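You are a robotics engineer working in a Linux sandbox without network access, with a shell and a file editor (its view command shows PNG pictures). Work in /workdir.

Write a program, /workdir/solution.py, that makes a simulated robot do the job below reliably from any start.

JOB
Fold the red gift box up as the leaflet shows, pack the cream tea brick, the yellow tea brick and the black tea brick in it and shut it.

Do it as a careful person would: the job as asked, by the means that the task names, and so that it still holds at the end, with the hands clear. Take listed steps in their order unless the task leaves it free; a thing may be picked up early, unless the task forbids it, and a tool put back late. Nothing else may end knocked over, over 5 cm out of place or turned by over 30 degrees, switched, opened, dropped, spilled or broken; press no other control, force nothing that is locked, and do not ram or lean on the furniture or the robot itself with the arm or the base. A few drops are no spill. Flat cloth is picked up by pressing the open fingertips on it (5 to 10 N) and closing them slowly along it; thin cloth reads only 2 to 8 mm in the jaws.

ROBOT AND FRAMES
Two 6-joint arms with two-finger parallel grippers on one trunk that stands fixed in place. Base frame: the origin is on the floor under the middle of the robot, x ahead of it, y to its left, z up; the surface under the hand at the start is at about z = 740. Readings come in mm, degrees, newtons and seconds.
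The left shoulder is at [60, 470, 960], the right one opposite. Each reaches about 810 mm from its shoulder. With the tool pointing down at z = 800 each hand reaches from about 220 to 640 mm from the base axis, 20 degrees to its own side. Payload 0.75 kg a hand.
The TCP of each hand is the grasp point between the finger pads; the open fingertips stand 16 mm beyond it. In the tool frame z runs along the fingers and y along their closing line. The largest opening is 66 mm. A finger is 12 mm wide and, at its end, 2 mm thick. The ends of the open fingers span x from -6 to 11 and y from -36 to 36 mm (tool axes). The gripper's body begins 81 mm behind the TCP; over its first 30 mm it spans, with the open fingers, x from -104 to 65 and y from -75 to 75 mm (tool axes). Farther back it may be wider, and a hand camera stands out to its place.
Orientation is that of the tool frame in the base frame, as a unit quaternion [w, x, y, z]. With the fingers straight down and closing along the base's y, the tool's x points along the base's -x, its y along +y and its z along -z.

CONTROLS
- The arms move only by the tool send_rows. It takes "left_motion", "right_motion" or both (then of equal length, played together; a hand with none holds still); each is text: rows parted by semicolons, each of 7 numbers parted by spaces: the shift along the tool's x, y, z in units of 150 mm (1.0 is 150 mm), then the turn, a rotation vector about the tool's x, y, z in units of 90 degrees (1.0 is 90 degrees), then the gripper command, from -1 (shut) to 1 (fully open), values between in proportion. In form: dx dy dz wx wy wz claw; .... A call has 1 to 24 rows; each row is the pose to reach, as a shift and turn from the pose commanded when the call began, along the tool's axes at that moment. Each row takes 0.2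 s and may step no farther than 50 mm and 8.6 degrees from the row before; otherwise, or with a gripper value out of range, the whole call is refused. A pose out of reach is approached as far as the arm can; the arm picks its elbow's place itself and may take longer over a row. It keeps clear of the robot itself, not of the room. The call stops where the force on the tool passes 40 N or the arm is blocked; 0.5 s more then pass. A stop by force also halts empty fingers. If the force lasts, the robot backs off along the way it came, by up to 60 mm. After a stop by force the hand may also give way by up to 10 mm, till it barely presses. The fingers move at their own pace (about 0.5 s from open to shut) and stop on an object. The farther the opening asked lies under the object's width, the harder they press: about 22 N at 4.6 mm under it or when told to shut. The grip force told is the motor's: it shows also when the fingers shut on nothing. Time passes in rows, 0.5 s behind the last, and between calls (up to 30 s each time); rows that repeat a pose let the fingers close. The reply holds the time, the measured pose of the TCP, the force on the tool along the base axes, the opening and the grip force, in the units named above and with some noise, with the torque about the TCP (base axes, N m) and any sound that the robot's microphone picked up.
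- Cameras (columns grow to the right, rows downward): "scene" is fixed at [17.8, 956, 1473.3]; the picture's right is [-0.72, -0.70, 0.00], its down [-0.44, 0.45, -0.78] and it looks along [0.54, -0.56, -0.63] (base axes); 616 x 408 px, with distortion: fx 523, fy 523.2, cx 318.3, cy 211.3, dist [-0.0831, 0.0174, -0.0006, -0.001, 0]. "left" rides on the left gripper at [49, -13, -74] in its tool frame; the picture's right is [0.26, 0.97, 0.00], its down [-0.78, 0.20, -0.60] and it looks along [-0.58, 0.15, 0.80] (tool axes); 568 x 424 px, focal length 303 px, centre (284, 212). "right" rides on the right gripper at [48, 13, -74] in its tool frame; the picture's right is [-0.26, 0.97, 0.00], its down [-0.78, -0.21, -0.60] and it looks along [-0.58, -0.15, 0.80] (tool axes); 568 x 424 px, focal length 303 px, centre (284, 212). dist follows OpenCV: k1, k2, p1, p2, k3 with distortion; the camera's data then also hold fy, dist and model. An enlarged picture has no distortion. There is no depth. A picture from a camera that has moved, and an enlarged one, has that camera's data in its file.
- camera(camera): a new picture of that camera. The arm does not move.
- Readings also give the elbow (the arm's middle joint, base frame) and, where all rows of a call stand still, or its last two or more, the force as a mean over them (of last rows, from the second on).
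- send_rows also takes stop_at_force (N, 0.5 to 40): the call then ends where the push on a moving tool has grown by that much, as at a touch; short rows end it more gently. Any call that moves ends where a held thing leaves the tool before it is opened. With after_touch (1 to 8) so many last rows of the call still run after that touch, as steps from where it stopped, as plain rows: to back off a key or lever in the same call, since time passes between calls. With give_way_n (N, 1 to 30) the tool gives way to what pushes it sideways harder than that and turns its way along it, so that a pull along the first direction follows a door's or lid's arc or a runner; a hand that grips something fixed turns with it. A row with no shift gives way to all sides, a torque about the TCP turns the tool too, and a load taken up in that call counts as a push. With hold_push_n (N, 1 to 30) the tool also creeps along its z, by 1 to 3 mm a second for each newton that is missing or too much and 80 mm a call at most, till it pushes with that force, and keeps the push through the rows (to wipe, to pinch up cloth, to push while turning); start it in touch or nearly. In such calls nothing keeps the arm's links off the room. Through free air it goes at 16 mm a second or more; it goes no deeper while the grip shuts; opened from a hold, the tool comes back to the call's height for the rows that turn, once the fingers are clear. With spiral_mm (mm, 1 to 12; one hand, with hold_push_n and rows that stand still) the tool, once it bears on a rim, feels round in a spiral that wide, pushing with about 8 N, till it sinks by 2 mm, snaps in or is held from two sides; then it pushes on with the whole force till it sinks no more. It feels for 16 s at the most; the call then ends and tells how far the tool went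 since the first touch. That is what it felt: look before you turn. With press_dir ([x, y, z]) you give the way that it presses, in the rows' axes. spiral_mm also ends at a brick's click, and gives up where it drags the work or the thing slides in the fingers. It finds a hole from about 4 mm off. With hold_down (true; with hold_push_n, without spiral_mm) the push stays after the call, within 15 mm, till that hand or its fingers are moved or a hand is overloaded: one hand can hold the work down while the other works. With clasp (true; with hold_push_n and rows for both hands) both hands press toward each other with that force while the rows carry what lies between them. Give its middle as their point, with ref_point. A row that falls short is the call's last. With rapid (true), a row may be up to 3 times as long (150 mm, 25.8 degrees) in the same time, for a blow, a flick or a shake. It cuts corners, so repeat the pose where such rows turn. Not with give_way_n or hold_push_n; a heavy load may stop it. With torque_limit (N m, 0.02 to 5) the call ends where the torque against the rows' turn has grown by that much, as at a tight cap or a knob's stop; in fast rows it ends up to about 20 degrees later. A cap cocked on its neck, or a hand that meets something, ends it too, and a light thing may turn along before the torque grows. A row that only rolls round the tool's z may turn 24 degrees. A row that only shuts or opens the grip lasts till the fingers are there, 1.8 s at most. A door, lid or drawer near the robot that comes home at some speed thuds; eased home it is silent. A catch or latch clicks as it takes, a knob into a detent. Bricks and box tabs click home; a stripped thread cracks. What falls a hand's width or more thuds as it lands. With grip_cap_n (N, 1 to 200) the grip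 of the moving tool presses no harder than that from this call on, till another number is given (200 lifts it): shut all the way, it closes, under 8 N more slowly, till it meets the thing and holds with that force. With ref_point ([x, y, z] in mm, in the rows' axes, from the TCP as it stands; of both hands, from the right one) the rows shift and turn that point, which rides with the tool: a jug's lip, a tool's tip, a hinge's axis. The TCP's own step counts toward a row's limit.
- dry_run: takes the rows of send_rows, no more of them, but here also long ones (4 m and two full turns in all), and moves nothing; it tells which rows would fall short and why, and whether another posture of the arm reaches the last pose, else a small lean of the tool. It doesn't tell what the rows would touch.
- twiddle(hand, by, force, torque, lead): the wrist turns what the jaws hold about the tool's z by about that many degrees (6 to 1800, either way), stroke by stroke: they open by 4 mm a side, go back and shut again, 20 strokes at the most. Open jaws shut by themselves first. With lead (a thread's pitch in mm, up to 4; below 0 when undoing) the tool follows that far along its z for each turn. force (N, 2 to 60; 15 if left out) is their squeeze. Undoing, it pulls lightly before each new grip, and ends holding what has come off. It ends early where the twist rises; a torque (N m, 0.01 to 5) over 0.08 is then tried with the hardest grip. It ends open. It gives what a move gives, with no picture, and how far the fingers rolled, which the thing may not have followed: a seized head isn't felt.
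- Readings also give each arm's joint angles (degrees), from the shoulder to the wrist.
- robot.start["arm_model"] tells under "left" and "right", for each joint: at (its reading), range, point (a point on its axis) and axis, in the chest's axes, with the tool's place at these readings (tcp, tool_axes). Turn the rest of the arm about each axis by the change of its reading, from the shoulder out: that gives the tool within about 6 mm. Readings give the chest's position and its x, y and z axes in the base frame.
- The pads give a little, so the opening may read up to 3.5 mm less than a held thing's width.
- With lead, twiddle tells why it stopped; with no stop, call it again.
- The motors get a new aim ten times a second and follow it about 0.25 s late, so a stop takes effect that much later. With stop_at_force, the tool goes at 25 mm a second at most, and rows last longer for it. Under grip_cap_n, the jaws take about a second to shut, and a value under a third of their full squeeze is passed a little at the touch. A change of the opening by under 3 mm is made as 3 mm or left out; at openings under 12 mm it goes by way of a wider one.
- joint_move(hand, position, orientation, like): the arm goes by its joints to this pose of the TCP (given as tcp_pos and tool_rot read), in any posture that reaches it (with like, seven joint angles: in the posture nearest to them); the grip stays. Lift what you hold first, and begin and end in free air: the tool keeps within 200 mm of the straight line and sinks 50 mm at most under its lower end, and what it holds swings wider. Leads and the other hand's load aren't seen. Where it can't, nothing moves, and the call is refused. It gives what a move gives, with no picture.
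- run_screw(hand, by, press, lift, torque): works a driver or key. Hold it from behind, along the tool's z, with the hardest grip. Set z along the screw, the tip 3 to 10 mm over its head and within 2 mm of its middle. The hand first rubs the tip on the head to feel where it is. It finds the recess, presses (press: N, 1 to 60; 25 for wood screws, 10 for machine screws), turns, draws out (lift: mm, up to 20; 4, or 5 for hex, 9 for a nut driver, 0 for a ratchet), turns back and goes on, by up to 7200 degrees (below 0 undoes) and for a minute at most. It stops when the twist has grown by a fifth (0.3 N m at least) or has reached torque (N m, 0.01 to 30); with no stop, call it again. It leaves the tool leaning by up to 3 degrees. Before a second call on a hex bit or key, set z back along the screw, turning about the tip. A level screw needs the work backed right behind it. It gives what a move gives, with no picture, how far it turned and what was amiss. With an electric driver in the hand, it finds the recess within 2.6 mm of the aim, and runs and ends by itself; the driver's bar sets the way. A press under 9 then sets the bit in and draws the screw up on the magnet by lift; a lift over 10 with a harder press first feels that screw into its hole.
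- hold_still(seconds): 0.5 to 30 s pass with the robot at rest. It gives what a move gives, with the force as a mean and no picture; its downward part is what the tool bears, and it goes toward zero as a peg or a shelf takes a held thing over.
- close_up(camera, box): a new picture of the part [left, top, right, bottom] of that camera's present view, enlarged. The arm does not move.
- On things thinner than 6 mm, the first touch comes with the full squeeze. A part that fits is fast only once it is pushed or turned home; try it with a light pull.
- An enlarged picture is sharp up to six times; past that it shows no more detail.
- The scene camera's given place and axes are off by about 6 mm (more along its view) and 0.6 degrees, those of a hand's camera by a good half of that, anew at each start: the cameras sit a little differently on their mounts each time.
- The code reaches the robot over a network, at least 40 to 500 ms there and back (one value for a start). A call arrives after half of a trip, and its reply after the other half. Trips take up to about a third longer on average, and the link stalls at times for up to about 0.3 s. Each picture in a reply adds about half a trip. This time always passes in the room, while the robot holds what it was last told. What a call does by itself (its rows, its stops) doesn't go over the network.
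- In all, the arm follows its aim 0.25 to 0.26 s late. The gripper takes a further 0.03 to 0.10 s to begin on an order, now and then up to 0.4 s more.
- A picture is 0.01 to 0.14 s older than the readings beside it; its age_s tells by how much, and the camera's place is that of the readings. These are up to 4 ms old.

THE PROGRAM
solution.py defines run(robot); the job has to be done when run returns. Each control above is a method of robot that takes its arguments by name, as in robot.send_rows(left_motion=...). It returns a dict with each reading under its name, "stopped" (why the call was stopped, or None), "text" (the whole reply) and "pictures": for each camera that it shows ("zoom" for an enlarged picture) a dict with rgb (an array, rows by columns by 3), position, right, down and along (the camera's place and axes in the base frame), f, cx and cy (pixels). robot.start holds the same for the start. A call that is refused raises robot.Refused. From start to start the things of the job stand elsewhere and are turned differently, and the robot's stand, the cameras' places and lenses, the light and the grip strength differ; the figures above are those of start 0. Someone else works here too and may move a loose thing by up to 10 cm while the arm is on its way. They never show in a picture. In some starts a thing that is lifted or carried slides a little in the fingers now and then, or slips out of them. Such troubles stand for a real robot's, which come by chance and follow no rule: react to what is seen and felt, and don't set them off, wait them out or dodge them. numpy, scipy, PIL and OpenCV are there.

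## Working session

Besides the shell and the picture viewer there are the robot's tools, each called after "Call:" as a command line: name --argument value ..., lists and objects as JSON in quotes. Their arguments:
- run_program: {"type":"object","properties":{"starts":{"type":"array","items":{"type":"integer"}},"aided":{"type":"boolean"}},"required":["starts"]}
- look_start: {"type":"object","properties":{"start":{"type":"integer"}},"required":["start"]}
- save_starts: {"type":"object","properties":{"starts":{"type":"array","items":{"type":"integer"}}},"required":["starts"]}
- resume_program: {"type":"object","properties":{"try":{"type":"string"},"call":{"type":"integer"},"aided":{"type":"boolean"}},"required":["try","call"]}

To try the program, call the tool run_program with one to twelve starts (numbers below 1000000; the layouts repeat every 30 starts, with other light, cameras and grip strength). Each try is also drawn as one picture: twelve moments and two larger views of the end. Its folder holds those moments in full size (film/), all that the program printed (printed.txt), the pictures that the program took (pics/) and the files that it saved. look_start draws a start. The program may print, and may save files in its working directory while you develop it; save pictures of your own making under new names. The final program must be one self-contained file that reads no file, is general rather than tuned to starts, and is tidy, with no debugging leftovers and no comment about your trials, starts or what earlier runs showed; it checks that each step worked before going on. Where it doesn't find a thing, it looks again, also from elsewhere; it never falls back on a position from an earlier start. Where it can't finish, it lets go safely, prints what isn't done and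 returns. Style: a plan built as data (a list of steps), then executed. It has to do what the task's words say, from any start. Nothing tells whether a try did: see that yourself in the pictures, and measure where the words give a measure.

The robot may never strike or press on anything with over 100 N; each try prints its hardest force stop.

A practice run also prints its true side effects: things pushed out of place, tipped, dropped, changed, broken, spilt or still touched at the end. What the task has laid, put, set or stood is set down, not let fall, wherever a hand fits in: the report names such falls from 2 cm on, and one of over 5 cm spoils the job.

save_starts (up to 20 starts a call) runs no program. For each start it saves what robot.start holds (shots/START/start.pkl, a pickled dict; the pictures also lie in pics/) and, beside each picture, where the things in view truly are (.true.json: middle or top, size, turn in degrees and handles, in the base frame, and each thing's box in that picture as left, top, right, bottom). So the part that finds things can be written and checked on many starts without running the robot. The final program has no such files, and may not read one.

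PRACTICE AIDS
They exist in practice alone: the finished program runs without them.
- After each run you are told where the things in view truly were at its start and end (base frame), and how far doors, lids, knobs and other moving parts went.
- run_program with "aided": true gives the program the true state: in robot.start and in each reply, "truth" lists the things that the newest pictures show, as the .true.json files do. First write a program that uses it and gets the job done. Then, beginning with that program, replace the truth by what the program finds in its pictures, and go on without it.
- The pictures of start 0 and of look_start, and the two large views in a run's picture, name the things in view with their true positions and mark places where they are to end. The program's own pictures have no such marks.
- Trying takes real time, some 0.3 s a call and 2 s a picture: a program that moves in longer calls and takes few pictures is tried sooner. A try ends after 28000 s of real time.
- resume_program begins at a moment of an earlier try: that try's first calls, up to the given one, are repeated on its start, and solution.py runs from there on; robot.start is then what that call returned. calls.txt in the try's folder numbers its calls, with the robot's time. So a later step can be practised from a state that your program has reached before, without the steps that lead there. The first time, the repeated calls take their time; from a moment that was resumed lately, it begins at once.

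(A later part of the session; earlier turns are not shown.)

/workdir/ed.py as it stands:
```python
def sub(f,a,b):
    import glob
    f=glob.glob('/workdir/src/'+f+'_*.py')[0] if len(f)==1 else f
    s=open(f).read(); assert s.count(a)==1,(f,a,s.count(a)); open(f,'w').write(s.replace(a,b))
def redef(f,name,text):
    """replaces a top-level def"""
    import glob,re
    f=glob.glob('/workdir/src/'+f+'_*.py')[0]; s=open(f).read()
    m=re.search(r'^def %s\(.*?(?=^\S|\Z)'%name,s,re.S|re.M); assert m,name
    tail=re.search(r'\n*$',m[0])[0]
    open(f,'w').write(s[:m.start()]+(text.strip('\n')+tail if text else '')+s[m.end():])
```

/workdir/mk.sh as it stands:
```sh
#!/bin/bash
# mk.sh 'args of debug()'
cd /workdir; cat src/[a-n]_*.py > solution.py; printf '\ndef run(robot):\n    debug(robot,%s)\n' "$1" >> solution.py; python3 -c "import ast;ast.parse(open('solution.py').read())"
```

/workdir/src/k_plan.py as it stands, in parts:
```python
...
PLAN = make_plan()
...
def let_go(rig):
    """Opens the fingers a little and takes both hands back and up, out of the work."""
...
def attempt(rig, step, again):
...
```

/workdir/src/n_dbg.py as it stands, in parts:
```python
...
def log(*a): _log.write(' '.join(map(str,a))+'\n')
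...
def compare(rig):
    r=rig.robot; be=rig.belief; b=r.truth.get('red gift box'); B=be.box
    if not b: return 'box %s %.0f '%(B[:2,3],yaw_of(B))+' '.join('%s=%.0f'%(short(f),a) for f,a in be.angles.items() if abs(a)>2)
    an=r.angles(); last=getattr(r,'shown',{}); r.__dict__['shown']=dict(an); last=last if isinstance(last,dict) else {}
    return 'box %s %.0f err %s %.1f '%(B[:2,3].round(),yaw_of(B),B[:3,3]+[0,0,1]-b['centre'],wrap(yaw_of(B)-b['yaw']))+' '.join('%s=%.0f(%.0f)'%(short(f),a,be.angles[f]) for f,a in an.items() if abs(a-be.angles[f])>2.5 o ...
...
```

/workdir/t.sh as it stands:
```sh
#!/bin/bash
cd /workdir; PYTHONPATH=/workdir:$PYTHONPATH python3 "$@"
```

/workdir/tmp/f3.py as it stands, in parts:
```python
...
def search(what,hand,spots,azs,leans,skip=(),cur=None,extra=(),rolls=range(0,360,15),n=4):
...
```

Call:
resume_program --try "084_start11" --call 524 --aided true

```text
start 11: the program ran to its end; ended at 1061 s after 58 calls; force stops 0; side effects: none; picture: runs/103_start11/film.png
truly, at the start (base frame, mm): red gift box middle [417.0, 331.0, 741.0], turned 42.0 degrees; tea brick middle [552.0, -136.0, 749.0], turned -27.0 degrees; red gift box inside top [416.0, 333.0, 743.0], turned 42.0 degrees; tea brick middle [336.0, -166.0, 749.0], turned -5.0 degrees; tea brick middle [421.0, 11.0, 749.0], turned -129.0 degrees; red gift box front wall middle [474.0, 269.0, 741.0], turned to -0.0 degrees (shut 90.0, open 0.0); red gift box wall top middle [491.0, 250.0, 741.0], turned to -0.0 degrees (shut 90.0, open 0.0); red gift box inner wall middle [508.0, 231.0, 741.0], turned to -0.0 degrees (shut 90.0, open 0.0); red gift box back wall middle [361.0, 394.0, 741.0], turned to -0.0 degrees (shut 90.0,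 open 0.0); red gift box left side middle [325.0, 248.0, 741.0], turned to 0.0 degrees (shut 90.0, open 0.0); red gift box left front ear middle [384.0, 184.0, 741.0], turned to -0.0 degrees (shut 90.0, open 0.0); red gift box right side middle [509.0, 415.0, 741.0], turned to 0.0 degrees (shut 90.0, open 0.0); red gift box right front ear middle [568.0, 350.0, 741.0], turned to -0.0 degrees (shut 90.0, open 0.0); red gift box left back ear middle [269.0, 310.0, 741.0], turned to 0.0 degrees (shut 90.0, open 0.0); red gift box right back ear middle [453.0, 476.0, 741.0], turned to 0.0 degrees (shut 90.0, open 0.0); red gift box lid middle [308.0, 452.0, 741.0], turned to -0.0 degrees (shut 90.0, open 0.0)
truly, at the end (base frame, mm): red gift box middle [415.0, 31.0, 742.0], turned -2.0 degrees; tea brick middle [420.0, -270.0, 749.0], turned 1.0 degrees; red gift box inside top [415.0, 33.0, 743.0], turned -2.0 degrees; tea brick middle [342.0, -272.0, 749.0], turned 1.0 degrees; tea brick middle [501.0, -272.0, 749.0], turned -180.0 degrees; red gift box wall top middle [414.0, -28.0, 787.0], turned to 77.5 degrees (shut 90.0, open 0.0); red gift box inner wall middle [414.0, -24.0, 766.0], turned to 101.4 degrees (shut 90.0, open 0.0); red gift box front wall middle [414.0, -31.0, 764.0], turned to 89.5 degrees (shut 90.0, open 0.0); red gift box left side middle [314.0, 34.0, 764.0], turned to 89.1 degrees (shut 90.0, open 0.0); red gift box left front ear middle [340.0, -25.0, 764.0], turned to 89.6 degrees (shut 90.0, open 0.0); red gift box left back ear middle [341.0, 91.0, 765.0], turned to 91.0 degrees (shut 90.0, open 0.0); red gift box right side middle [517.0, 28.0, 764.0], turned to 88.9 degrees (shut 90.0, open 0.0); red gift box right back ear middle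 [494.0, 85.0, 765.0], turned to 95.3 degrees (shut 90.0, open 0.0); red gift box back wall middle [418.0, 115.0, 742.0], turned to -0.1 degrees (shut 90.0, open 0.0); red gift box left lid wing middle [307.0, 200.0, 742.0], turned to 0.7 degrees (shut 90.0, open 0.0); red gift box lid middle [420.0, 194.0, 742.0], turned to -0.1 degrees (shut 90.0, open 0.0)
truly, parts that move: red gift box front wall turns from 90 (shut) to 0 (open) degrees: -0 at the start, -0 to 90.7 on the way, 89.5 at the end; red gift box wall top turns from 90 (shut) to 0 (open) degrees: -0 at the start, -0 to 97.9 on the way, 77.5 at the end; red gift box inner wall turns from 90 (shut) to 0 (open) degrees: -0 at the start, -0 to 109.3 on the way, 101.4 at the end; red gift box back wall turns from 90 (shut) to 0 (open) degrees: -0 at the start, -0.3 to 0.6 on the way, -0.1 at the end; red gift box left side turns from 90 (shut) to 0 (open) degrees: 0 at the start, 0 to 89.1 on the way, 89.1 at the end; red gift box left front ear turns from 90 (shut) to 0 (open) degrees: -0 at the start, -0 to 89.6 on the way, 89.6 at the end; red gift box right side turns from 90 (shut) to 0 (open) degrees: 0 at the start, 0 to 91.8 on the way, 88.9 at the end; red gift box right front ear turns from 90 (shut) to 0 (open) degrees: -0 at the start, -0 to 110.5 on the way, 89.6 at the end
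lock the front wall: the tabs have not clicked
```

```bash
cd /workdir && for r in runs/10[123]_*; do echo $r; grep -B1 "squeeze" $r/trace.txt | cut -c1-170 | tail -20; grep "!!\|^17\|click" $r/log.txt | cut -c1-100; done
```

```text
runs/101_start24
648 1229s send<follow<roll_over r[-2 -51 5] lag[2 2 9] w27.2 F[-4 -2 -3 4] | top=97 x=419 y=20
649 1231s send<squeeze_wall<lock_front r[-1 -51 2] lag[1 1 6] w23.8 F[-3 -2 2 19] | top=94 inner=65 x=420 y=21 z=742 tilt=0
650 1234s send<squeeze_wall<lock_front r[-1 -51 2] lag[1 2 6] w30.9 F[2 2 2 20] | front=87 top=82 inner=66 y=18 tilt=1
651 1236s send<squeeze_wall<lock_front r[-1 -52 2] lag[1 2 6] w30.3 F[1 2 2 19] | top=80 inner=68 tilt=0
652 1239s send<squeeze_wall<lock_front r[-1 -52 2] lag[1 2 6] w29.9 F[1 0 2 20] | top=78 inner=71
653 1241s send<squeeze_wall<lock_front r[-1 -52 2] lag[1 2 6] w29.6 F[1 1 1 20] | top=76 inner=74
654 1244s send<squeeze_wall<lock_front r[-1 -52 2] lag[1 3 6] w29.2 F[0 0 3 19] | top=74 inner=76
!! lock the front wall: the right hand does not hold what it should (opening 29 mm)
17 lock the front wall FAILED [659 1251s/77s] box [410.  22.] -0 err [-11.   -9.5   1.6] -0.0 front=
runs/102_start23
570 1080s send<follow<roll_over r[-4 -53 3] lag[4 7 18] w34.6 F[-10 -13 6 3] | top=98 inner=47 rs=90 rfe=90 x=408 y=12
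571 1083s send<squeeze_wall<lock_front r[ 0 -53 2] lag[0 3 6] w8.3 F[0 0 3 26] | top=71 inner=109 x=412 y=25 z=742
572 1084s send<squeeze_wall<lock_front r[-1 -61 2] lag[1 2 5] w8.6 F[12 16 -6 16] | x=411 y=23
   [580] send<seat_tabs<lock_front ['heard: click, click']
17 lock the front wall [594 1124s/92s] box [412.  25.] -1 err [ 2.8  0.  -0.6] -0.0 front=89(89) top
runs/103_start11
550 1017s send<follow<roll_over r[-1 -52 5] lag[1 6 16] w34.3 F[-4 -6 5 2] | top=98 inner=47 rs=90 rfe=90 x=416 y=22
551 1020s send<squeeze_wall<lock_front r[-1 -53 3] lag[1 3 6] w8.4 F[-9 -12 2 25] | top=71 inner=109 rs=89 y=33 z=742
552 1021s send<squeeze_wall<lock_front r[-2 -60 2] lag[2 1 5] w8.4 F[13 18 -6 25] | x=415 y=32
!! lock the front wall: the tabs have not clicked
17 lock the front wall FAILED [582 1061s/98s] box [407.  30.] -1 err [-7.6 -0.7  0.1] 0.6 front=90(9
```

```bash
cd /workdir && cp snap/088/j_folds.py src/j_folds.py 2>/dev/null || ls snap/088; cat > tmp/e1.py <<'E'
from ed import *
import re
s=open('/workdir/snap/088/i_moves.py').read()
redef('i','follow',re.search(r'^def follow\(.*?(?=^\S)',s,re.S|re.M)[0])
E
./t.sh tmp/e1.py; diff -q src snap/088; tail -2 runs/103_start11/calls.txt; cat > src/m_exp.py <<'E'


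def recover(rig):
    step=PLAN[17]
    for k in range(3):
        try:
            ok=attempt(rig,step,True); log('attempt',ok,compare(rig))
            if ok: break
        except Trouble as t: log('trouble',t,compare(rig)); let_go(rig)
E
./mk.sh 'ck=("103.11",582),stop=17,after=recover'
```

```text
Files src/h_look.py and snap/088/h_look.py differ
Files src/i_moves.py and snap/088/i_moves.py differ
Files src/k_plan.py and snap/088/k_plan.py differ
Only in snap/088: solution.py
581 1059.8 s send_rows
582 1060.6 s send_rows
```

Call:
resume_program --try "103_start11" --call 582 --aided true

```text
start 11: the program ran to its end; ended at 1165 s after 53 calls; force stops 0; side effects: none; picture: runs/104_start11/film.png
truly, at the start (base frame, mm): red gift box middle [417.0, 331.0, 741.0], turned 42.0 degrees; tea brick middle [552.0, -136.0, 749.0], turned -27.0 degrees; red gift box inside top [416.0, 333.0, 743.0], turned 42.0 degrees; tea brick middle [336.0, -166.0, 749.0], turned -5.0 degrees; tea brick middle [421.0, 11.0, 749.0], turned -129.0 degrees; red gift box front wall middle [474.0, 269.0, 741.0], turned to -0.0 degrees (shut 90.0, open 0.0); red gift box wall top middle [491.0, 250.0, 741.0], turned to -0.0 degrees (shut 90.0, open 0.0); red gift box inner wall middle [508.0, 231.0, 741.0], turned to -0.0 degrees (shut 90.0, open 0.0); red gift box back wall middle [361.0, 394.0, 741.0], turned to -0.0 degrees (shut 90.0, open 0.0); red gift box left side middle [325.0, 248.0, 741.0], turned to 0.0 degrees (shut 90.0, open 0.0); red gift box left front ear middle [384.0, 184.0, 741.0], turned to -0.0 degrees (shut 90.0, open 0.0); red gift box right side middle [509.0, 415.0, 741.0], turned to 0.0 degrees (shut 90.0, open 0.0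); red gift box right front ear middle [568.0, 350.0, 741.0], turned to -0.0 degrees (shut 90.0, open 0.0); red gift box left back ear middle [269.0, 310.0, 741.0], turned to 0.0 degrees (shut 90.0, open 0.0); red gift box right back ear middle [453.0, 476.0, 741.0], turned to 0.0 degrees (shut 90.0, open 0.0); red gift box lid middle [308.0, 452.0, 741.0], turned to -0.0 degrees (shut 90.0, open 0.0)
truly, at the end (base frame, mm): red gift box middle [415.0, 42.0, 742.0], turned -2.0 degrees; tea brick middle [420.0, -270.0, 749.0], turned 1.0 degrees; red gift box inside top [415.0, 44.0, 743.0], turned -2.0 degrees; tea brick middle [342.0, -272.0, 749.0], turned 1.0 degrees; tea brick middle [501.0, -272.0, 749.0], turned -180.0 degrees; red gift box wall top middle [413.0, -17.0, 787.0], turned to 80.8 degrees (shut 90.0, open 0.0); red gift box front wall middle [413.0, -20.0, 764.0], turned to 89.4 degrees (shut 90.0, open 0.0); red gift box inner wall middle [413.0, -13.0, 766.0], turned to 98.1 degrees (shut 90.0, open 0.0); red gift box left side middle [313.0, 46.0, 764.0], turned to 88.8 degrees (shut 90.0, open 0.0); red gift box lid flap middle [426.0, 280.0, 742.0], turned to 0.2 degrees (shut 90.0, open 0.0); red gift box left lid wing middle [309.0, 213.0, 742.0], turned to 0.8 degrees (shut 90.0, open 0.0); red gift box left back ear middle [341.0, 103.0, 765.0], turned to 90.9 degrees (shut 90.0, open 0.0); red gift box lid middle [422.0, 205.0, 742.0], turned to -0.0 degrees (shut 90.0, open 0.0); red gift box right side middle [517.0, 37.0, 764.0], turned to 88.8 degrees (shut 90.0, open 0.0); red gift box right back ear middle [494.0, 94.0, 765.0], turned to 95.2 degrees (shut 90.0, open 0.0); red gift box back wall middle [419.0, 126.0, 742.0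], turned to -0.2 degrees (shut 90.0, open 0.0)
truly, parts that move: red gift box front wall turns from 90 (shut) to 0 (open) degrees: -0 at the start, -0 to 90.7 on the way, 89.4 at the end; red gift box wall top turns from 90 (shut) to 0 (open) degrees: -0 at the start, -0 to 97.9 on the way, 80.8 at the end; red gift box inner wall turns from 90 (shut) to 0 (open) degrees: -0 at the start, -0 to 109.3 on the way, 98.1 at the end; red gift box back wall turns from 90 (shut) to 0 (open) degrees: -0 at the start, -0.3 to 4 on the way, -0.2 at the end; red gift box left side turns from 90 (shut) to 0 (open) degrees: 0 at the start, 0 to 91.6 on the way, 88.8 at the end; red gift box left front ear turns from 90 (shut) to 0 (open) degrees: -0 at the start, -0 to 108.5 on the way, 89.6 at the end; red gift box right side turns from 90 (shut) to 0 (open) degrees: 0 at the start, 0 to 91.8 on the way, 88.8 at the end; red gift box right front ear turns from 90 (shut) to 0 (open) degrees: -0 at the start, -0 to 110.5 on the way, 89.6 at the end
```

```bash
cd /workdir && cut -c1-200 runs/104_*/log.txt; grep "squeeze\|seat" runs/103_start11/trace.txt | cut -c1-150 | tail -22
```

```text
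   [601] send<squeeze_wall<lock_front ['heard: click, click']
attempt True box [412.  39.] -3 err [-3.1 -3.3  0.1] -0.9 front=89(89) top=81(89) inner=98(91) rs=89(89) rfe=90(90) rbe=95(96) ls=89(89) lfe=90(90) lbe=91(92)
555 1028s take_of_box<look<seat_tabs | ls=89 lfe=90
556 1030s send<seat_tabs<lock_front l[-87 -59 55] lag[0 -1 1] w0.0 F[-5 11 2 26] | 
557 1031s send<seat_tabs<lock_front l[-86 -61 50] lag[-1 1 0] w0.0 F[-2 0 8 26] | top=72 inner=108 x=417 y=31 z=744 tilt=1
558 1032s send<seat_tabs<lock_front l[-86 -61 49] lag[-1 1 1] w0.0 F[0 -2 14 26] | 
559 1033s send<seat_tabs<lock_front l[-86 -61 49] lag[-1 1 1] w0.0 F[0 -3 20 26] | top=73 inner=107 y=30
560 1034s send<seat_tabs<lock_front l[-86 -61 49] lag[-1 1 1] w0.0 F[2 -5 23 26] | top=74
561 1036s send<seat_tabs<lock_front l[-94 -55 61] lag[1 -1 1] w0.0 F[ 6 -12 -6 26] | inner=106 x=416 y=32
562 1036s send<seat_tabs<lock_front l[-87 -61 56] lag[0 -2 0] w0.0 F[-4 10 3 26] | 
563 1038s send<seat_tabs<lock_front l[-87 -62 49] lag[0 -1 1] w0.0 F[-2 6 6 26] | z=745 tilt=2
564 1039s send<seat_tabs<lock_front l[-87 -62 49] lag[0 -1 1] w0.0 F[1 -3 14 26] | top=75
565 1040s send<seat_tabs<lock_front l[-87 -62 49] lag[0 -1 1] w0.0 F[1 -5 19 26] | 
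566 1041s send<seat_tabs<lock_front l[-87 -62 49] lag[0 -1 1] w0.0 F[-1 3 23 26] | 
567 1042s send<seat_tabs<lock_front l[-93 -58 62] lag[0 -2 0] w0.0 F[ 4 -12 -6 25] | inner=105
568 1043s send<seat_tabs<lock_front l[-87 -58 57] lag[0 1 -1] w0.0 F[-4 4 4 26] | 
569 1044s send<seat_tabs<lock_front l[-87 -58 49] lag[0 0 1] w0.0 F[0 -1 8 26] | x=417 z=746
570 1046s send<seat_tabs<lock_front l[-87 -58 49] lag[0 1 1] w0.0 F[0 -6 17 26] | top=76 y=31
571 1047s send<seat_tabs<lock_front l[-87 -58 49] lag[0 1 1] w0.0 F[-1 0 19 26] | tilt=3
572 1048s send<seat_tabs<lock_front l[-87 -58 49] lag[0 1 1] w0.0 F[2 -6 25 26] | top=77 inner=104
573 1049s send<seat_tabs<lock_front l[-95 -52 61] lag[1 -1 1] w0.0 F[ 5 -12 -6 26] | x=416 y=33
574 1050s send<seat_tabs<lock_front r[0 -59 7] lag[0 0 -0] w24.3 F[12 17 -5 0] | front=90 inner=101 x=415 y=31 z=742 yaw=-2 tilt=0
575 1052s send<withdraw<seat_tabs l[-131 -31 128] lag[0 -1 0] w0.0 F[ 4 -13 -4 26] | 
576 1054s send<withdraw<seat_tabs r[-1 -59 64] lag[1 1 3] w24.3 F[1 1 -7 0] | 
```

```bash
cd /workdir && rm -f src/m_exp.py && cat src/[a-k]_*.py > solution.py && python3 -c "import ast;ast.parse(open('solution.py').read())" && mkdir -p snap/105 && cp src/*.py solution.py snap/105/ && wc -l solution.py && awk 'length>128' solution.py | wc -l
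```

```text
2219 solution.py
0
```

Call:
run_program --starts '[25,26,27,28,29,53]'

```text
start 25: the program ran to its end; ended at 1913 s after 965 calls; force stops 0; side effects: none; picture: runs/105_start25/film.png
truly, at the start (base frame, mm): red gift box middle [328.0, 130.0, 741.0], turned -111.0 degrees; tea brick middle [369.0, -88.0, 749.0], turned 145.0 degrees; red gift box inside top [330.0, 130.0, 743.0], turned -111.0 degrees; tea brick middle [454.0, -206.0, 749.0], turned -6.0 degrees; tea brick middle [579.0, -27.0, 749.0], turned 153.0 degrees; red gift box right back ear middle [361.0, -16.0, 741.0], turned to 0.0 degrees (shut 90.0, open 0.0); red gift box right lid wing middle [442.0, -36.0, 741.0], turned to 0.0 degrees (shut 90.0, open 0.0); red gift box right side middle [283.0, 14.0, 741.0], turned to 0.0 degrees (shut 90.0, open 0.0); red gift box right front ear middle [202.0, 46.0, 741.0], turned to -0.0 degrees (shut 90.0, open 0.0); red gift box back wall middle [407.0, 100.0, 741.0], turned to -0.0 degrees (shut 90.0, open 0.0); red gift box front wall middle [249.0, 161.0, 741.0], turned to -0.0 degrees (shut 90.0, open 0.0); red gift box lid middle [480.0, 71.0, 741.0], turned to -0.0 degrees (shut 90.0, open 0.0); red gift box wall top middle [225.0, 170.0, 741.0], turned to -0.0 degrees (shut 90.0, open 0.0); red gift box inner wall middle [202.0, 179.0, 741.0], turned to -0.0 degrees (shut 90.0, open 0.0); red gift box lid flap middle [550.0, 44.0, 741.0], turned to 0.0 degrees (shut 90.0, open 0.0); red gift box left side middle [373.0, 246.0, 741.0], turned to 0.0 degrees (shut 90.0, open 0.0)
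truly, at the end (base frame, mm): red gift box middle [398.0, -75.0, 741.0], turned 1.0 degrees; red gift box wall top middle [399.0, -134.0, 787.0], turned to 86.5 degrees (shut 90.0, open 0.0); red gift box left lid wing middle [302.0, -72.0, 770.0], turned to 92.2 degrees (shut 90.0, open 0.0); red gift box left side middle [297.0, -76.0, 764.0], turned to 89.2 degrees (shut 90.0, open 0.0); red gift box lid flap middle [399.0, -126.0, 768.0], turned to 86.4 degrees (shut 90.0, open 0.0); red gift box front wall middle [399.0, -137.0, 764.0], turned to 89.3 degrees (shut 90.0, open 0.0); red gift box inner wall middle [399.0, -130.0, 765.0], turned to 92.6 degrees (shut 90.0, open 0.0); red gift box lid middle [398.0, -68.0, 786.0], turned to 93.1 degrees (shut 90.0, open 0.0); red gift box left back ear middle [321.0, -18.0, 764.0], turned to 89.3 degrees (shut 90.0, open 0.0); red gift box back wall middle [398.0, -13.0, 764.0], turned to 87.2 degrees (shut 90.0, open 0.0); red gift box right side middle [500.0, -74.0, 764.0], turned to 89.8 degrees (shut 90.0, open 0.0); leaflet middle [736.0, 532.0, 873.0], turned -89.0 degrees
truly, parts that move: red gift box right back ear turns from 90 (shut) to 0 (open) degrees: 0 at the start, -30.4 to 172 on the way, 89.4 at the end; red gift box right lid wing turns from 90 (shut) to 0 (open) degrees: 0 at the start, 0 to 172 on the way, 89.2 at the end; red gift box right side turns from 90 (shut) to 0 (open) degrees: 0 at the start, -0.1 to 147.7 on the way, 89.8 at the end; red gift box right front ear turns from 90 (shut) to 0 (open) degrees: -0 at the start, -30.4 to 124.7 on the way, 89.6 at the end; red gift box back wall turns from 90 (shut) to 0 (open) degrees: -0 at the start, -3.1 to 91 on the way, 87.2 at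 the end; red gift box front wall turns from 90 (shut) to 0 (open) degrees: -0 at the start, -0 to 90.6 on the way, 89.3 at the end; red gift box lid turns from 90 (shut) to 0 (open) degrees: -0 at the start, -0 to 93.1 on the way, 93.1 at the end; red gift box wall top turns from 90 (shut) to 0 (open) degrees: -0 at the start, -0 to 98.4 on the way, 86.5 at the end
fold the right wing up: the check shows it not done
fold the right wing up: the check shows it not done
The box is folded, packed and shut.

start 26: the program ran to its end; ended at 1648 s after 846 calls; force stops 0; side effects: none; picture: runs/105_start26/film.png
truly, at the start (base frame, mm): red gift box middle [286.0, 126.0, 741.0], turned -99.0 degrees; tea brick middle [282.0, -67.0, 749.0], turned -17.0 degrees; red gift box inside top [288.0, 126.0, 743.0], turned -99.0 degrees; tea brick middle [506.0, -162.0, 749.0], turned 112.0 degrees; tea brick middle [302.0, -162.0, 749.0], turned 64.0 degrees; red gift box back wall middle [370.0, 114.0, 741.0], turned to -0.0 degrees (shut 90.0, open 0.0); red gift box left back ear middle [388.0, 236.0, 741.0], turned to 0.0 degrees (shut 90.0, open 0.0); red gift box left lid wing middle [468.0, 213.0, 741.0], turned to 0.0 degrees (shut 90.0, open 0.0); red gift box lid middle [448.0, 102.0, 741.0], turned to -0.0 degrees (shut 90.0, open 0.0); red gift box left side middle [305.0, 249.0, 741.0], turned to 0.0 degrees (shut 90.0, open 0.0); red gift box lid flap middle [521.0, 90.0, 741.0], turned to 0.0 degrees (shut 90.0, open 0.0); red gift box front wall middle [203.0, 139.0, 741.0], turned to -0.0 degrees (shut 90.0, open 0.0); red gift box left front ear middle [219.0, 262.0, 741.0], turned to -0.0 degrees (shut 90.0, open 0.0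); red gift box right back ear middle [350.0, -9.0, 741.0], turned to 0.0 degrees (shut 90.0, open 0.0); red gift box right lid wing middle [433.0, -11.0, 741.0], turned to 0.0 degrees (shut 90.0, open 0.0); red gift box right side middle [267.0, 4.0, 741.0], turned to 0.0 degrees (shut 90.0, open 0.0)
truly, at the end (base frame, mm): red gift box middle [393.0, -74.0, 741.0], turned 1.0 degrees; red gift box wall top middle [394.0, -132.0, 787.0], turned to 86.1 degrees (shut 90.0, open 0.0); red gift box left lid wing middle [297.0, -71.0, 769.0], turned to 91.9 degrees (shut 90.0, open 0.0); red gift box left side middle [291.0, -75.0, 764.0], turned to 89.2 degrees (shut 90.0, open 0.0); red gift box front wall middle [394.0, -136.0, 764.0], turned to 89.3 degrees (shut 90.0, open 0.0); red gift box lid flap middle [394.0, -124.0, 767.0], turned to 86.3 degrees (shut 90.0, open 0.0); red gift box inner wall middle [394.0, -128.0, 765.0], turned to 93.0 degrees (shut 90.0, open 0.0); red gift box lid middle [393.0, -67.0, 786.0], turned to 93.2 degrees (shut 90.0, open 0.0); leaflet middle [642.0, 492.0, 873.0], turned -95.0 degrees; red gift box back wall middle [392.0, -11.0, 764.0], turned to 87.2 degrees (shut 90.0, open 0.0); red gift box right side middle [495.0, -72.0, 764.0], turned to 90.1 degrees (shut 90.0, open 0.0)
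truly, parts that move: red gift box back wall turns from 90 (shut) to 0 (open) degrees: -0 at the start, -1.4 to 91 on the way, 87.2 at the end; red gift box left back ear turns from 90 (shut) to 0 (open) degrees: 0 at the start, -38.5 to 172 on the way, 89.4 at the end; red gift box left lid wing turns from 90 (shut) to 0 (open) degrees: 0 at the start, 0 to 172 on the way, 91.9 at the end; red gift box lid turns from 90 (shut) to 0 (open) degrees: -0 at the start, -0 to 93.2 on the way, 93.2 at the end; red gift box left side turns from 90 (shut) to 0 (open) degrees: 0 at the start, -0.4 to 150 on the way, 89.2 at the end; red gift box lid flap turns from 90 (shut) to 0 (open) degrees: 0 at the start, 0 to 101.9 on the way, 86.3 at the end; red gift box front wall turns from 90 (shut) to 0 (open) degrees: -0 at the start, -0 to 90.6 on the way, 89.3 at the end; red gift box left front ear turns from 90 (shut) to 0 (open) degrees: -0 at the start, -38.6 to 137.3 on the way, 89.6 at the end
The box is folded, packed and shut.

start 27: the program ran to its end; ended at 200 s after 127 calls; force stops 0; side effects: none; picture: runs/105_start27/film.png
truly, at the start (base frame, mm): red gift box middle [448.0, 191.0, 741.0], turned 44.0 degrees; tea brick middle [213.0, 66.0, 749.0], turned -14.0 degrees; red gift box inside top [447.0, 192.0, 743.0], turned 44.0 degrees; tea brick middle [271.0, -179.0, 749.0], turned 65.0 degrees; tea brick middle [442.0, -110.0, 749.0], turned -59.0 degrees; red gift box back wall middle [390.0, 251.0, 741.0], turned to -0.0 degrees (shut 90.0, open 0.0); red gift box lid middle [335.0, 308.0, 741.0], turned to -0.0 degrees (shut 90.0, open 0.0); red gift box right back ear middle [479.0, 337.0, 741.0], turned to 0.0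 degrees (shut 90.0, open 0.0); red gift box right lid wing middle [415.0, 389.0, 741.0], turned to 0.0 degrees (shut 90.0, open 0.0); red gift box lid flap middle [283.0, 362.0, 741.0], turned to 0.0 degrees (shut 90.0, open 0.0); red gift box left lid wing middle [251.0, 231.0, 741.0], turned to 0.0 degrees (shut 90.0, open 0.0); red gift box left back ear middle [301.0, 165.0, 741.0], turned to 0.0 degrees (shut 90.0, open 0.0); red gift box right side middle [538.0, 277.0, 741.0], turned to 0.0 degrees (shut 90.0, open 0.0); red gift box left front ear middle [419.0, 42.0, 741.0], turned to -0.0 degrees (shut 90.0, open 0.0); red gift box left side middle [359.0, 104.0, 741.0], turned to 0.0 degrees (shut 90.0, open 0.0); red gift box front wall middle [506.0, 130.0, 741.0], turned to -0.0 degrees (shut 90.0, open 0.0)
truly, at the end (base frame, mm): red gift box middle [448.0, 191.0, 741.0], turned 44.0 degrees; tea brick middle [213.0, 66.0, 749.0], turned -14.0 degrees; red gift box inside top [447.0, 192.0, 743.0], turned 44.0 degrees; tea brick middle [442.0, -110.0, 749.0], turned -59.0 degrees; red gift box right lid wing middle [415.0, 389.0, 741.0], turned to 0.0 degrees (shut 90.0, open 0.0); red gift box lid flap middle [283.0, 362.0, 741.0], turned to 0.0 degrees (shut 90.0, open 0.0); red gift box lid middle [335.0, 308.0, 741.0], turned to -0.0 degrees (shut 90.0, open 0.0); red gift box right back ear middle [479.0, 337.0, 741.0], turned to 0.0 degrees (shut 90.0, open 0.0); red gift box back wall middle [390.0, 251.0, 741.0], turned to -0.0 degrees (shut 90.0, open 0.0); red gift box left lid wing middle [251.0, 231.0, 741.0], turned to 0.0 degrees (shut 90.0, open 0.0); lid core middle [255.0, -530.0, 758.0], turned -84.0 degrees; red gift box right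 side middle [538.0, 277.0, 741.0], turned to 0.0 degrees (shut 90.0, open 0.0); red gift box left back ear middle [301.0, 165.0, 741.0], turned to 0.0 degrees (shut 90.0, open 0.0); red gift box left front ear middle [419.0, 42.0, 741.0], turned to -0.0 degrees (shut 90.0, open 0.0); leaflet middle [673.0, 593.0, 873.0], turned -85.0 degrees; lid core middle [255.0, -610.0, 758.0], turned -88.0 degrees
truly, parts that move: red gift box back wall turns from 90 (shut) to 0 (open) degrees: -0 at the start, -0 to -0 on the way, -0 at the end; red gift box lid turns from 90 (shut) to 0 (open) degrees: -0 at the start, -0 to -0 on the way, -0 at the end; red gift box right back ear turns from 90 (shut) to 0 (open) degrees: 0 at the start, 0 to 0 on the way, 0 at the end; red gift box right lid wing turns from 90 (shut) to 0 (open) degrees: 0 at the start, 0 to 0 on the way, 0 at the end; red gift box lid flap turns from 90 (shut) to 0 (open) degrees: 0 at the start, 0 to 0 on the way, 0 at the end; red gift box left lid wing turns from 90 (shut) to 0 (open) degrees: 0 at the start, 0 to 0 on the way, 0 at the end; red gift box left back ear turns from 90 (shut) to 0 (open) degrees: 0 at the start, 0 to 0 on the way, 0 at the end; red gift box right side turns from 90 (shut) to 0 (open) degrees: 0 at the start, 0 to 0 on the way, 0 at the end
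lay the first brick aside: the right hand does not hold what it should (opening 0 mm)
lay the first brick aside: a hand fell short of its pose
lay the first brick aside: a hand fell short of its pose
lay the first brick aside: a hand fell short of its pose
lay the first brick aside: a hand fell short of its pose
lay the first brick aside: a hand fell short of its pose
Not done: lay the first brick aside; lay the second brick aside; lay the third brick aside; calibrate the arms at the work place; start the left side; start the right side; fold the left side up; fold the right side up; turn the left front ear in; turn the left back ear in; square the left back ear; turn the right front ear in; turn the right back ear in; square the right back ear; start the front wall; bend the inner wall; lock the front wall; start the lid; fold the left wing up; fold the right wing up; fold the flap up; raise the back wall; pack the cream brick; pack the yellow brick; pack the black brick; check the bricks; tuck the lid in; press the lid flush

start 28: the program ran to its end; ended at 164 s after 103 calls; force stops 0; side effects: none; picture: runs/105_start28/film.png
truly, at the start (base frame, mm): red gift box middle [270.0, 237.0, 741.0], turned 33.0 degrees; tea brick middle [400.0, -55.0, 749.0], turned -90.0 degrees; red gift box inside top [269.0, 238.0, 743.0], turned 33.0 degrees; tea brick middle [227.0, -18.0, 749.0], turned -88.0 degrees; tea brick middle [318.0, -238.0, 749.0], turned 137.0 degrees; red gift box inner wall middle [344.0, 123.0, 741.0], turned to -0.0 degrees (shut 90.0, open 0.0); red gift box left front ear middle [213.0, 97.0, 741.0], turned to -0.0 degrees (shut 90.0, open 0.0); red gift box wall top middle [330.0, 144.0, 741.0], turned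 to -0.0 degrees (shut 90.0, open 0.0); red gift box front wall middle [316.0, 166.0, 741.0], turned to -0.0 degrees (shut 90.0, open 0.0); red gift box right front ear middle [422.0, 231.0, 741.0], turned to -0.0 degrees (shut 90.0, open 0.0); red gift box right side middle [375.0, 304.0, 741.0], turned to 0.0 degrees (shut 90.0, open 0.0); red gift box right back ear middle [329.0, 374.0, 741.0], turned to 0.0 degrees (shut 90.0, open 0.0); red gift box back wall middle [225.0, 308.0, 741.0], turned to -0.0 degrees (shut 90.0, open 0.0); red gift box left side middle [166.0, 170.0, 741.0], turned to 0.0 degrees (shut 90.0, open 0.0); red gift box right lid wing middle [276.0, 438.0, 741.0], turned to 0.0 degrees (shut 90.0, open 0.0); red gift box lid middle [182.0, 374.0, 741.0], turned to -0.0 degrees (shut 90.0, open 0.0)
truly, at the end (base frame, mm): red gift box middle [270.0, 237.0, 741.0], turned 33.0 degrees; tea brick middle [400.0, -55.0, 749.0], turned -90.0 degrees; red gift box inside top [269.0, 238.0, 743.0], turned 33.0 degrees; tea brick middle [227.0, -18.0, 749.0], turned -88.0 degrees; tea brick middle [318.0, -238.0, 749.0], turned 137.0 degrees; red gift box lid middle [182.0, 374.0, 741.0], turned to -0.0 degrees (shut 90.0, open 0.0); red gift box back wall middle [225.0, 308.0, 741.0], turned to -0.0 degrees (shut 90.0, open 0.0); red gift box right lid wing middle [276.0, 438.0, 741.0], turned to 0.0 degrees (shut 90.0, open 0.0); red gift box left side middle [166.0, 170.0, 741.0], turned to 0.0 degrees (shut 90.0, open 0.0); red gift box right back ear middle [329.0, 374.0, 741.0], turned to 0.0 degrees (shut 90.0, open 0.0); red gift box right side middle [375.0, 304.0, 741.0], turned to 0.0 degrees (shut 90.0, open 0.0); red gift box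 front wall middle [316.0, 166.0, 741.0], turned to -0.0 degrees (shut 90.0, open 0.0); red gift box left front ear middle [213.0, 97.0, 741.0], turned to -0.0 degrees (shut 90.0, open 0.0); red gift box wall top middle [330.0, 144.0, 741.0], turned to -0.0 degrees (shut 90.0, open 0.0); lid core middle [255.0, -630.0, 758.0], turned -84.0 degrees; red gift box right front ear middle [422.0, 231.0, 741.0], turned to -0.0 degrees (shut 90.0, open 0.0)
truly, parts that move: red gift box inner wall turns from 90 (shut) to 0 (open) degrees: -0 at the start, -0 to -0 on the way, -0 at the end; red gift box left front ear turns from 90 (shut) to 0 (open) degrees: -0 at the start, -0 to -0 on the way, -0 at the end; red gift box wall top turns from 90 (shut) to 0 (open) degrees: -0 at the start, -0 to -0 on the way, -0 at the end; red gift box front wall turns from 90 (shut) to 0 (open) degrees: -0 at the start, -0 to -0 on the way, -0 at the end; red gift box right front ear turns from 90 (shut) to 0 (open) degrees: -0 at the start, -0 to -0 on the way, -0 at the end; red gift box right side turns from 90 (shut) to 0 (open) degrees: 0 at the start, 0 to 0 on the way, 0 at the end; red gift box right back ear turns from 90 (shut) to 0 (open) degrees: 0 at the start, 0 to 0 on the way, 0 at the end; red gift box back wall turns from 90 (shut) to 0 (open) degrees: -0 at the start, -0 to -0 on the way, -0 at the end
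find the blank: a hand fell short of its pose
find the blank: a hand fell short of its pose
find the blank: a hand fell short of its pose
find the blank: a hand fell short of its pose
find the blank: a hand fell short of its pose
find the blank: a hand fell short of its pose
Not done: find the blank; lay the first brick aside; lay the second brick aside; lay the third brick aside; calibrate the arms at the work place; start the left side; start the right side; fold the left side up; fold the right side up; turn the left front ear in; turn the left back ear in; square the left back ear; turn the right front ear in; turn the right back ear in; square the right back ear; start the front wall; bend the inner wall; lock the front wall; start the lid; fold the left wing up; fold the right wing up; fold the flap up; raise the back wall; pack the cream brick; pack the yellow brick; pack the black brick; check the bricks; tuck the lid in; press the lid flush

start 29: the program ran to its end; ended at 1767 s after 910 calls; force stops 0; side effects: none; picture: runs/105_start29/film.png
truly, at the start (base frame, mm): red gift box middle [400.0, 256.0, 741.0], turned 40.0 degrees; tea brick middle [332.0, 32.0, 749.0], turned -36.0 degrees; red gift box inside top [399.0, 258.0, 743.0], turned 40.0 degrees; tea brick middle [430.0, -29.0, 749.0], turned 152.0 degrees; tea brick middle [240.0, -72.0, 749.0], turned 54.0 degrees; red gift box right back ear middle [441.0, 400.0, 741.0], turned to 0.0 degrees (shut 90.0, open 0.0); red gift box right side middle [495.0, 336.0, 741.0], turned to 0.0 degrees (shut 90.0, open 0.0); red gift box left front ear middle [361.0, 110.0, 741.0], turned to -0.0 degrees (shut 90.0, open 0.0); red gift box back wall middle [346.0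, 321.0, 741.0], turned to -0.0 degrees (shut 90.0, open 0.0); red gift box right lid wing middle [380.0, 456.0, 741.0], turned to 0.0 degrees (shut 90.0, open 0.0); red gift box right front ear middle [551.0, 270.0, 741.0], turned to -0.0 degrees (shut 90.0, open 0.0); red gift box lid middle [295.0, 381.0, 741.0], turned to -0.0 degrees (shut 90.0, open 0.0); red gift box left side middle [305.0, 177.0, 741.0], turned to 0.0 degrees (shut 90.0, open 0.0); red gift box front wall middle [454.0, 192.0, 741.0], turned to -0.0 degrees (shut 90.0, open 0.0); red gift box wall top middle [471.0, 172.0, 741.0], turned to -0.0 degrees (shut 90.0, open 0.0); red gift box lid flap middle [247.0, 439.0, 741.0], turned to 0.0 degrees (shut 90.0, open 0.0)
truly, at the end (base frame, mm): red gift box middle [405.0, -78.0, 741.0], turned 2.0 degrees; red gift box wall top middle [407.0, -137.0, 787.0], turned to 86.4 degrees (shut 90.0, open 0.0); red gift box left lid wing middle [308.0, -77.0, 770.0], turned to 92.4 degrees (shut 90.0, open 0.0); red gift box left side middle [303.0, -82.0, 764.0], turned to 89.2 degrees (shut 90.0, open 0.0); red gift box lid flap middle [407.0, -128.0, 768.0], turned to 86.4 degrees (shut 90.0, open 0.0); red gift box front wall middle [407.0, -140.0, 764.0], turned to 89.3 degrees (shut 90.0, open 0.0); red gift box inner wall middle [407.0, -133.0, 765.0], turned to 92.6 degrees (shut 90.0, open 0.0); red gift box lid middle [404.0, -71.0, 786.0], turned to 93.1 degrees (shut 90.0, open 0.0); red gift box back wall middle [402.0, -15.0, 764.0], turned to 87.2 degrees (shut 90.0, open 0.0); red gift box right side middle [506.0, -74.0, 764.0], turned to 90.1 degrees (shut 90.0, open 0.0); leaflet middle [720.0, 528.0, 873.0], turned -90.0 degrees
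truly, parts that move: red gift box right back ear turns from 90 (shut) to 0 (open) degrees: 0 at the start, -36.9 to 172 on the way, 89.4 at the end; red gift box right side turns from 90 (shut) to 0 (open) degrees: 0 at the start, -2.4 to 149.4 on the way, 90.1 at the end; red gift box left front ear turns from 90 (shut) to 0 (open) degrees: -0 at the start, -61.3 to 136.2 on the way, 89.6 at the end; red gift box back wall turns from 90 (shut) to 0 (open) degrees: -0 at the start, -1.4 to 90.7 on the way, 87.2 at the end; red gift box right lid wing turns from 90 (shut) to 0 (open) degrees: 0 at the start, 0 to 172 on the way, 93 at the end; red gift box right front ear turns from 90 (shut) to 0 (open) degrees: -0 at the start, -37 to 136.7 on the way, 89.6 at the end; red gift box lid turns from 90 (shut) to 0 (open) degrees: -0 at the start, -0 to 93.1 on the way, 93.1 at the end; red gift box left side turns from 90 (shut) to 0 (open) degrees: 0 at the start, -1.7 to 155.9 on the way, 89.2 at the end
The box is folded, packed and shut.

start 53: the program ran to its end; ended at 1726 s after 851 calls; force stops 0; side effects: none; picture: runs/105_start53/film.png
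truly, at the start (base frame, mm): red gift box middle [358.0, 207.0, 741.0], turned -119.0 degrees; tea brick middle [258.0, -114.0, 749.0], turned 5.0 degrees; red gift box inside top [360.0, 206.0, 743.0], turned -119.0 degrees; tea brick middle [436.0, -95.0, 749.0], turned -9.0 degrees; tea brick middle [349.0, -39.0, 749.0], turned 77.0 degrees; red gift box front wall middle [285.0, 248.0, 741.0], turned to -0.0 degrees (shut 90.0, open 0.0); red gift box wall top middle [262.0, 260.0, 741.0], turned to -0.0 degrees (shut 90.0, open 0.0); red gift box back wall middle [432.0, 167.0, 741.0], turned to -0.0 degrees (shut 90.0, open 0.0); red gift box left side middle [418.0, 316.0, 741.0], turned to 0.0 degrees (shut 90.0, open 0.0); red gift box inner wall middle [240.0, 272.0, 741.0], turned to -0.0 degrees (shut 90.0, open 0.0); red gift box left front ear middle [342.0, 358.0, 741.0], turned to -0.0 degrees (shut 90.0, open 0.0); red gift box right side middle [299.0, 98.0, 741.0], turned to 0.0 degrees (shut 90.0, open 0.0); red gift box left back ear middle [491.0, 276.0, 741.0], turned to 0.0 degrees (shut 90.0, open 0.0); red gift box right front ear middle [223.0, 140.0, 741.0], turned to -0.0 degrees (shut 90.0, open 0.0); red gift box right back ear middle [372.0, 58.0, 741.0], turned to 0.0 degrees (shut 90.0, open 0.0); red gift box lid middle [502.0, 129.0, 741.0], turned to -0.0 degrees (shut 90.0, open 0.0)
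truly, at the end (base frame, mm): red gift box middle [401.0, -80.0, 741.0], turned 2.0 degrees; red gift box wall top middle [404.0, -138.0, 787.0], turned to 89.0 degrees (shut 90.0, open 0.0); red gift box left lid wing middle [304.0, -79.0, 770.0], turned to 88.9 degrees (shut 90.0, open 0.0); red gift box left side middle [300.0, -84.0, 764.0], turned to 89.2 degrees (shut 90.0, open 0.0); red gift box lid flap middle [403.0, -130.0, 768.0], turned to 86.5 degrees (shut 90.0, open 0.0); red gift box front wall middle [404.0, -142.0, 764.0], turned to 89.3 degrees (shut 90.0, open 0.0); red gift box inner wall middle [404.0, -134.0, 765.0], turned to 90.1 degrees (shut 90.0, open 0.0); red gift box lid middle [401.0, -73.0, 786.0], turned to 93.0 degrees (shut 90.0, open 0.0); red gift box back wall middle [399.0, -17.0, 764.0], turned to 87.2 degrees (shut 90.0, open 0.0); red gift box right side middle [503.0, -76.0, 764.0], turned to 90.1 degrees (shut 90.0, open 0.0); leaflet middle [673.0, 514.0, 873.0], turned -77.0 degrees
truly, parts that move: red gift box front wall turns from 90 (shut) to 0 (open) degrees: -0 at the start, -0 to 90.6 on the way, 89.3 at the end; red gift box wall top turns from 90 (shut) to 0 (open) degrees: -0 at the start, -0 to 99 on the way, 89 at the end; red gift box back wall turns from 90 (shut) to 0 (open) degrees: -0 at the start, -1.5 to 90.8 on the way, 87.2 at the end; red gift box left side turns from 90 (shut) to 0 (open) degrees: 0 at the start, -2 to 150.3 on the way, 89.2 at the end; red gift box inner wall turns from 90 (shut) to 0 (open) degrees: -0 at the start, -0 to 109.9 on the way, 90.1 at the end; red gift box left front ear turns from 90 (shut) to 0 (open) degrees: -0 at the start, -39.8 to 137.3 on the way, 89.6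 at the end; red gift box right side turns from 90 (shut) to 0 (open) degrees: 0 at the start, -0.4 to 155.8 on the way, 90.1 at the end; red gift box left back ear turns from 90 (shut) to 0 (open) degrees: 0 at the start, -39.7 to 172 on the way, 89.3 at the end
The box is folded, packed and shut.
```

```bash
cd /workdir && ./mk.sh 'stop=5,tries=2'
```

```text
(no output)
```

Call:
run_program --starts '[27,28]' --aided true

```text
start 27: the program ran to its end; ended at 199 s after 109 calls; force stops 0; side effects: none; picture: runs/106_start27/film.png
truly, at the start (base frame, mm): red gift box middle [448.0, 191.0, 741.0], turned 44.0 degrees; tea brick middle [213.0, 66.0, 749.0], turned -14.0 degrees; red gift box inside top [447.0, 192.0, 743.0], turned 44.0 degrees; tea brick middle [271.0, -179.0, 749.0], turned 65.0 degrees; tea brick middle [442.0, -110.0, 749.0], turned -59.0 degrees; red gift box back wall middle [390.0, 251.0, 741.0], turned to -0.0 degrees (shut 90.0, open 0.0); red gift box lid middle [335.0, 308.0, 741.0], turned to -0.0 degrees (shut 90.0, open 0.0); red gift box right back ear middle [479.0, 337.0, 741.0], turned to 0.0 degrees (shut 90.0, open 0.0); red gift box right lid wing middle [415.0, 389.0, 741.0], turned to 0.0 degrees (shut 90.0, open 0.0); red gift box lid flap middle [283.0, 362.0, 741.0], turned to 0.0 degrees (shut 90.0, open 0.0); red gift box left lid wing middle [251.0, 231.0, 741.0], turned to 0.0 degrees (shut 90.0, open 0.0); red gift box left back ear middle [301.0, 165.0, 741.0], turned to 0.0 degrees (shut 90.0, open 0.0); red gift box right side middle [538.0, 277.0, 741.0], turned to 0.0 degrees (shut 90.0, open 0.0); red gift box left front ear middle [419.0, 42.0, 741.0], turned to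 -0.0 degrees (shut 90.0, open 0.0); red gift box left side middle [359.0, 104.0, 741.0], turned to 0.0 degrees (shut 90.0, open 0.0); red gift box front wall middle [506.0, 130.0, 741.0], turned to -0.0 degrees (shut 90.0, open 0.0)
truly, at the end (base frame, mm): red gift box middle [448.0, 191.0, 741.0], turned 44.0 degrees; tea brick middle [213.0, 66.0, 749.0], turned -14.0 degrees; red gift box inside top [447.0, 192.0, 743.0], turned 44.0 degrees; tea brick middle [491.0, -284.0, 749.0], turned -1.0 degrees; tea brick middle [334.0, -277.0, 749.0], turned 0.0 degrees; red gift box left back ear middle [301.0, 165.0, 741.0], turned to 0.0 degrees (shut 90.0, open 0.0); red gift box left side middle [359.0, 104.0, 741.0], turned to 0.0 degrees (shut 90.0, open 0.0); red gift box left lid wing middle [251.0, 231.0, 741.0], turned to 0.0 degrees (shut 90.0, open 0.0); lid core middle [255.0, -530.0, 758.0], turned -84.0 degrees; red gift box left front ear middle [419.0, 42.0, 741.0], turned to -0.0 degrees (shut 90.0, open 0.0); lid core middle [255.0, -610.0, 758.0], turned -88.0 degrees; red gift box back wall middle [390.0, 251.0, 741.0], turned to -0.0 degrees (shut 90.0, open 0.0); red gift box lid middle [335.0, 308.0, 741.0], turned to -0.0 degrees (shut 90.0, open 0.0); red gift box front wall middle [506.0, 130.0, 741.0], turned to -0.0 degrees (shut 90.0, open 0.0); red gift box lid flap middle [283.0, 362.0, 741.0], turned to 0.0 degrees (shut 90.0, open 0.0); red gift box wall top middle [524.0, 111.0, 741.0], turned to -0.0 degrees (shut 90.0, open 0.0)
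truly, parts that move: red gift box back wall turns from 90 (shut) to 0 (open) degrees: -0 at the start, -0 to -0 on the way, -0 at the end; red gift box lid turns from 90 (shut) to 0 (open) degrees: -0 at the start, -0 to -0 on the way, -0 at the end; red gift box right back ear turns from 90 (shut) to 0 (open) degrees: 0 at the start, 0 to 0 on the way, 0 at the end; red gift box right lid wing turns from 90 (shut) to 0 (open) degrees: 0 at the start, 0 to 0 on the way, 0 at the end; red gift box lid flap turns from 90 (shut) to 0 (open) degrees: 0 at the start, 0 to 0 on the way, 0 at the end; red gift box left lid wing turns from 90 (shut) to 0 (open) degrees: 0 at the start, 0 to 0 on the way, 0 at the end; red gift box left back ear turns from 90 (shut) to 0 (open) degrees: 0 at the start, 0 to 0 on the way, 0 at the end; red gift box right side turns from 90 (shut) to 0 (open) degrees: 0 at the start, 0 to 0 on the way, 0 at the end
lay the third brick aside: a hand fell short of its pose
lay the third brick aside: a hand fell short of its pose

start 28: the program ran to its end; ended at 57 s after 35 calls; force stops 0; side effects: none; picture: runs/106_start28/film.png
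truly, at the start (base frame, mm): red gift box middle [270.0, 237.0, 741.0], turned 33.0 degrees; tea brick middle [400.0, -55.0, 749.0], turned -90.0 degrees; red gift box inside top [269.0, 238.0, 743.0], turned 33.0 degrees; tea brick middle [227.0, -18.0, 749.0], turned -88.0 degrees; tea brick middle [318.0, -238.0, 749.0], turned 137.0 degrees; red gift box inner wall middle [344.0, 123.0, 741.0], turned to -0.0 degrees (shut 90.0, open 0.0); red gift box left front ear middle [213.0, 97.0, 741.0], turned to -0.0 degrees (shut 90.0, open 0.0); red gift box wall top middle [330.0, 144.0, 741.0], turned to -0.0 degrees (shut 90.0, open 0.0); red gift box front wall middle [316.0, 166.0, 741.0], turned to -0.0 degrees (shut 90.0, open 0.0); red gift box right front ear middle [422.0, 231.0, 741.0], turned to -0.0 degrees (shut 90.0, open 0.0); red gift box right side middle [375.0, 304.0, 741.0], turned to 0.0 degrees (shut 90.0, open 0.0); red gift box right back ear middle [329.0, 374.0, 741.0], turned to 0.0 degrees (shut 90.0, open 0.0); red gift box back wall middle [225.0, 308.0, 741.0], turned to -0.0 degrees (shut 90.0, open 0.0); red gift box left side middle [166.0, 170.0, 741.0], turned to 0.0 degrees (shut 90.0, open 0.0); red gift box right lid wing middle [276.0, 438.0, 741.0], turned to 0.0 degrees (shut 90.0, open 0.0); red gift box lid middle [182.0, 374.0, 741.0], turned to -0.0 degrees (shut 90.0, open 0.0)
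truly, at the end (base frame, mm): red gift box middle [270.0, 237.0, 741.0], turned 33.0 degrees; tea brick middle [400.0, -55.0, 749.0], turned -90.0 degrees; red gift box inside top [269.0, 238.0, 743.0], turned 33.0 degrees; tea brick middle [227.0, -18.0, 749.0], turned -88.0 degrees; tea brick middle [318.0, -238.0, 749.0], turned 137.0 degrees; red gift box lid middle [182.0, 374.0, 741.0], turned to -0.0 degrees (shut 90.0, open 0.0); red gift box back wall middle [225.0, 308.0, 741.0], turned to -0.0 degrees (shut 90.0, open 0.0); red gift box right lid wing middle [276.0, 438.0, 741.0], turned to 0.0 degrees (shut 90.0, open 0.0); red gift box left side middle [166.0, 170.0, 741.0], turned to 0.0 degrees (shut 90.0, open 0.0); red gift box right back ear middle [329.0, 374.0, 741.0], turned to 0.0 degrees (shut 90.0, open 0.0); red gift box right side middle [375.0, 304.0, 741.0], turned to 0.0 degrees (shut 90.0, open 0.0); red gift box front wall middle [316.0, 166.0, 741.0], turned to -0.0 degrees (shut 90.0, open 0.0); red gift box left front ear middle [213.0, 97.0, 741.0], turned to -0.0 degrees (shut 90.0, open 0.0); red gift box wall top middle [330.0, 144.0, 741.0], turned to -0.0 degrees (shut 90.0, open 0.0); lid core middle [255.0, -630.0, 758.0], turned -84.0 degrees; red gift box inner wall middle [344.0, 123.0, 741.0], turned to -0.0 degrees (shut 90.0, open 0.0)
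truly, parts that move: red gift box inner wall turns from 90 (shut) to 0 (open) degrees: -0 at the start, -0 to -0 on the way, -0 at the end; red gift box left front ear turns from 90 (shut) to 0 (open) degrees: -0 at the start, -0 to -0 on the way, -0 at the end; red gift box wall top turns from 90 (shut) to 0 (open) degrees: -0 at the start, -0 to -0 on the way, -0 at the end; red gift box front wall turns from 90 (shut) to 0 (open) degrees: -0 at the start, -0 to -0 on the way, -0 at the end; red gift box right front ear turns from 90 (shut) to 0 (open) degrees: -0 at the start, -0 to -0 on the way, -0 at the end; red gift box right side turns from 90 (shut) to 0 (open) degrees: 0 at the start, 0 to 0 on the way, 0 at the end; red gift box right back ear turns from 90 (shut) to 0 (open) degrees: 0 at the start, 0 to 0 on the way, 0 at the end; red gift box back wall turns from 90 (shut) to 0 (open) degrees: -0 at the start, -0 to -0 on the way, -0 at the end
find the blank: a hand fell short of its pose
find the blank: a hand fell short of its pose
```

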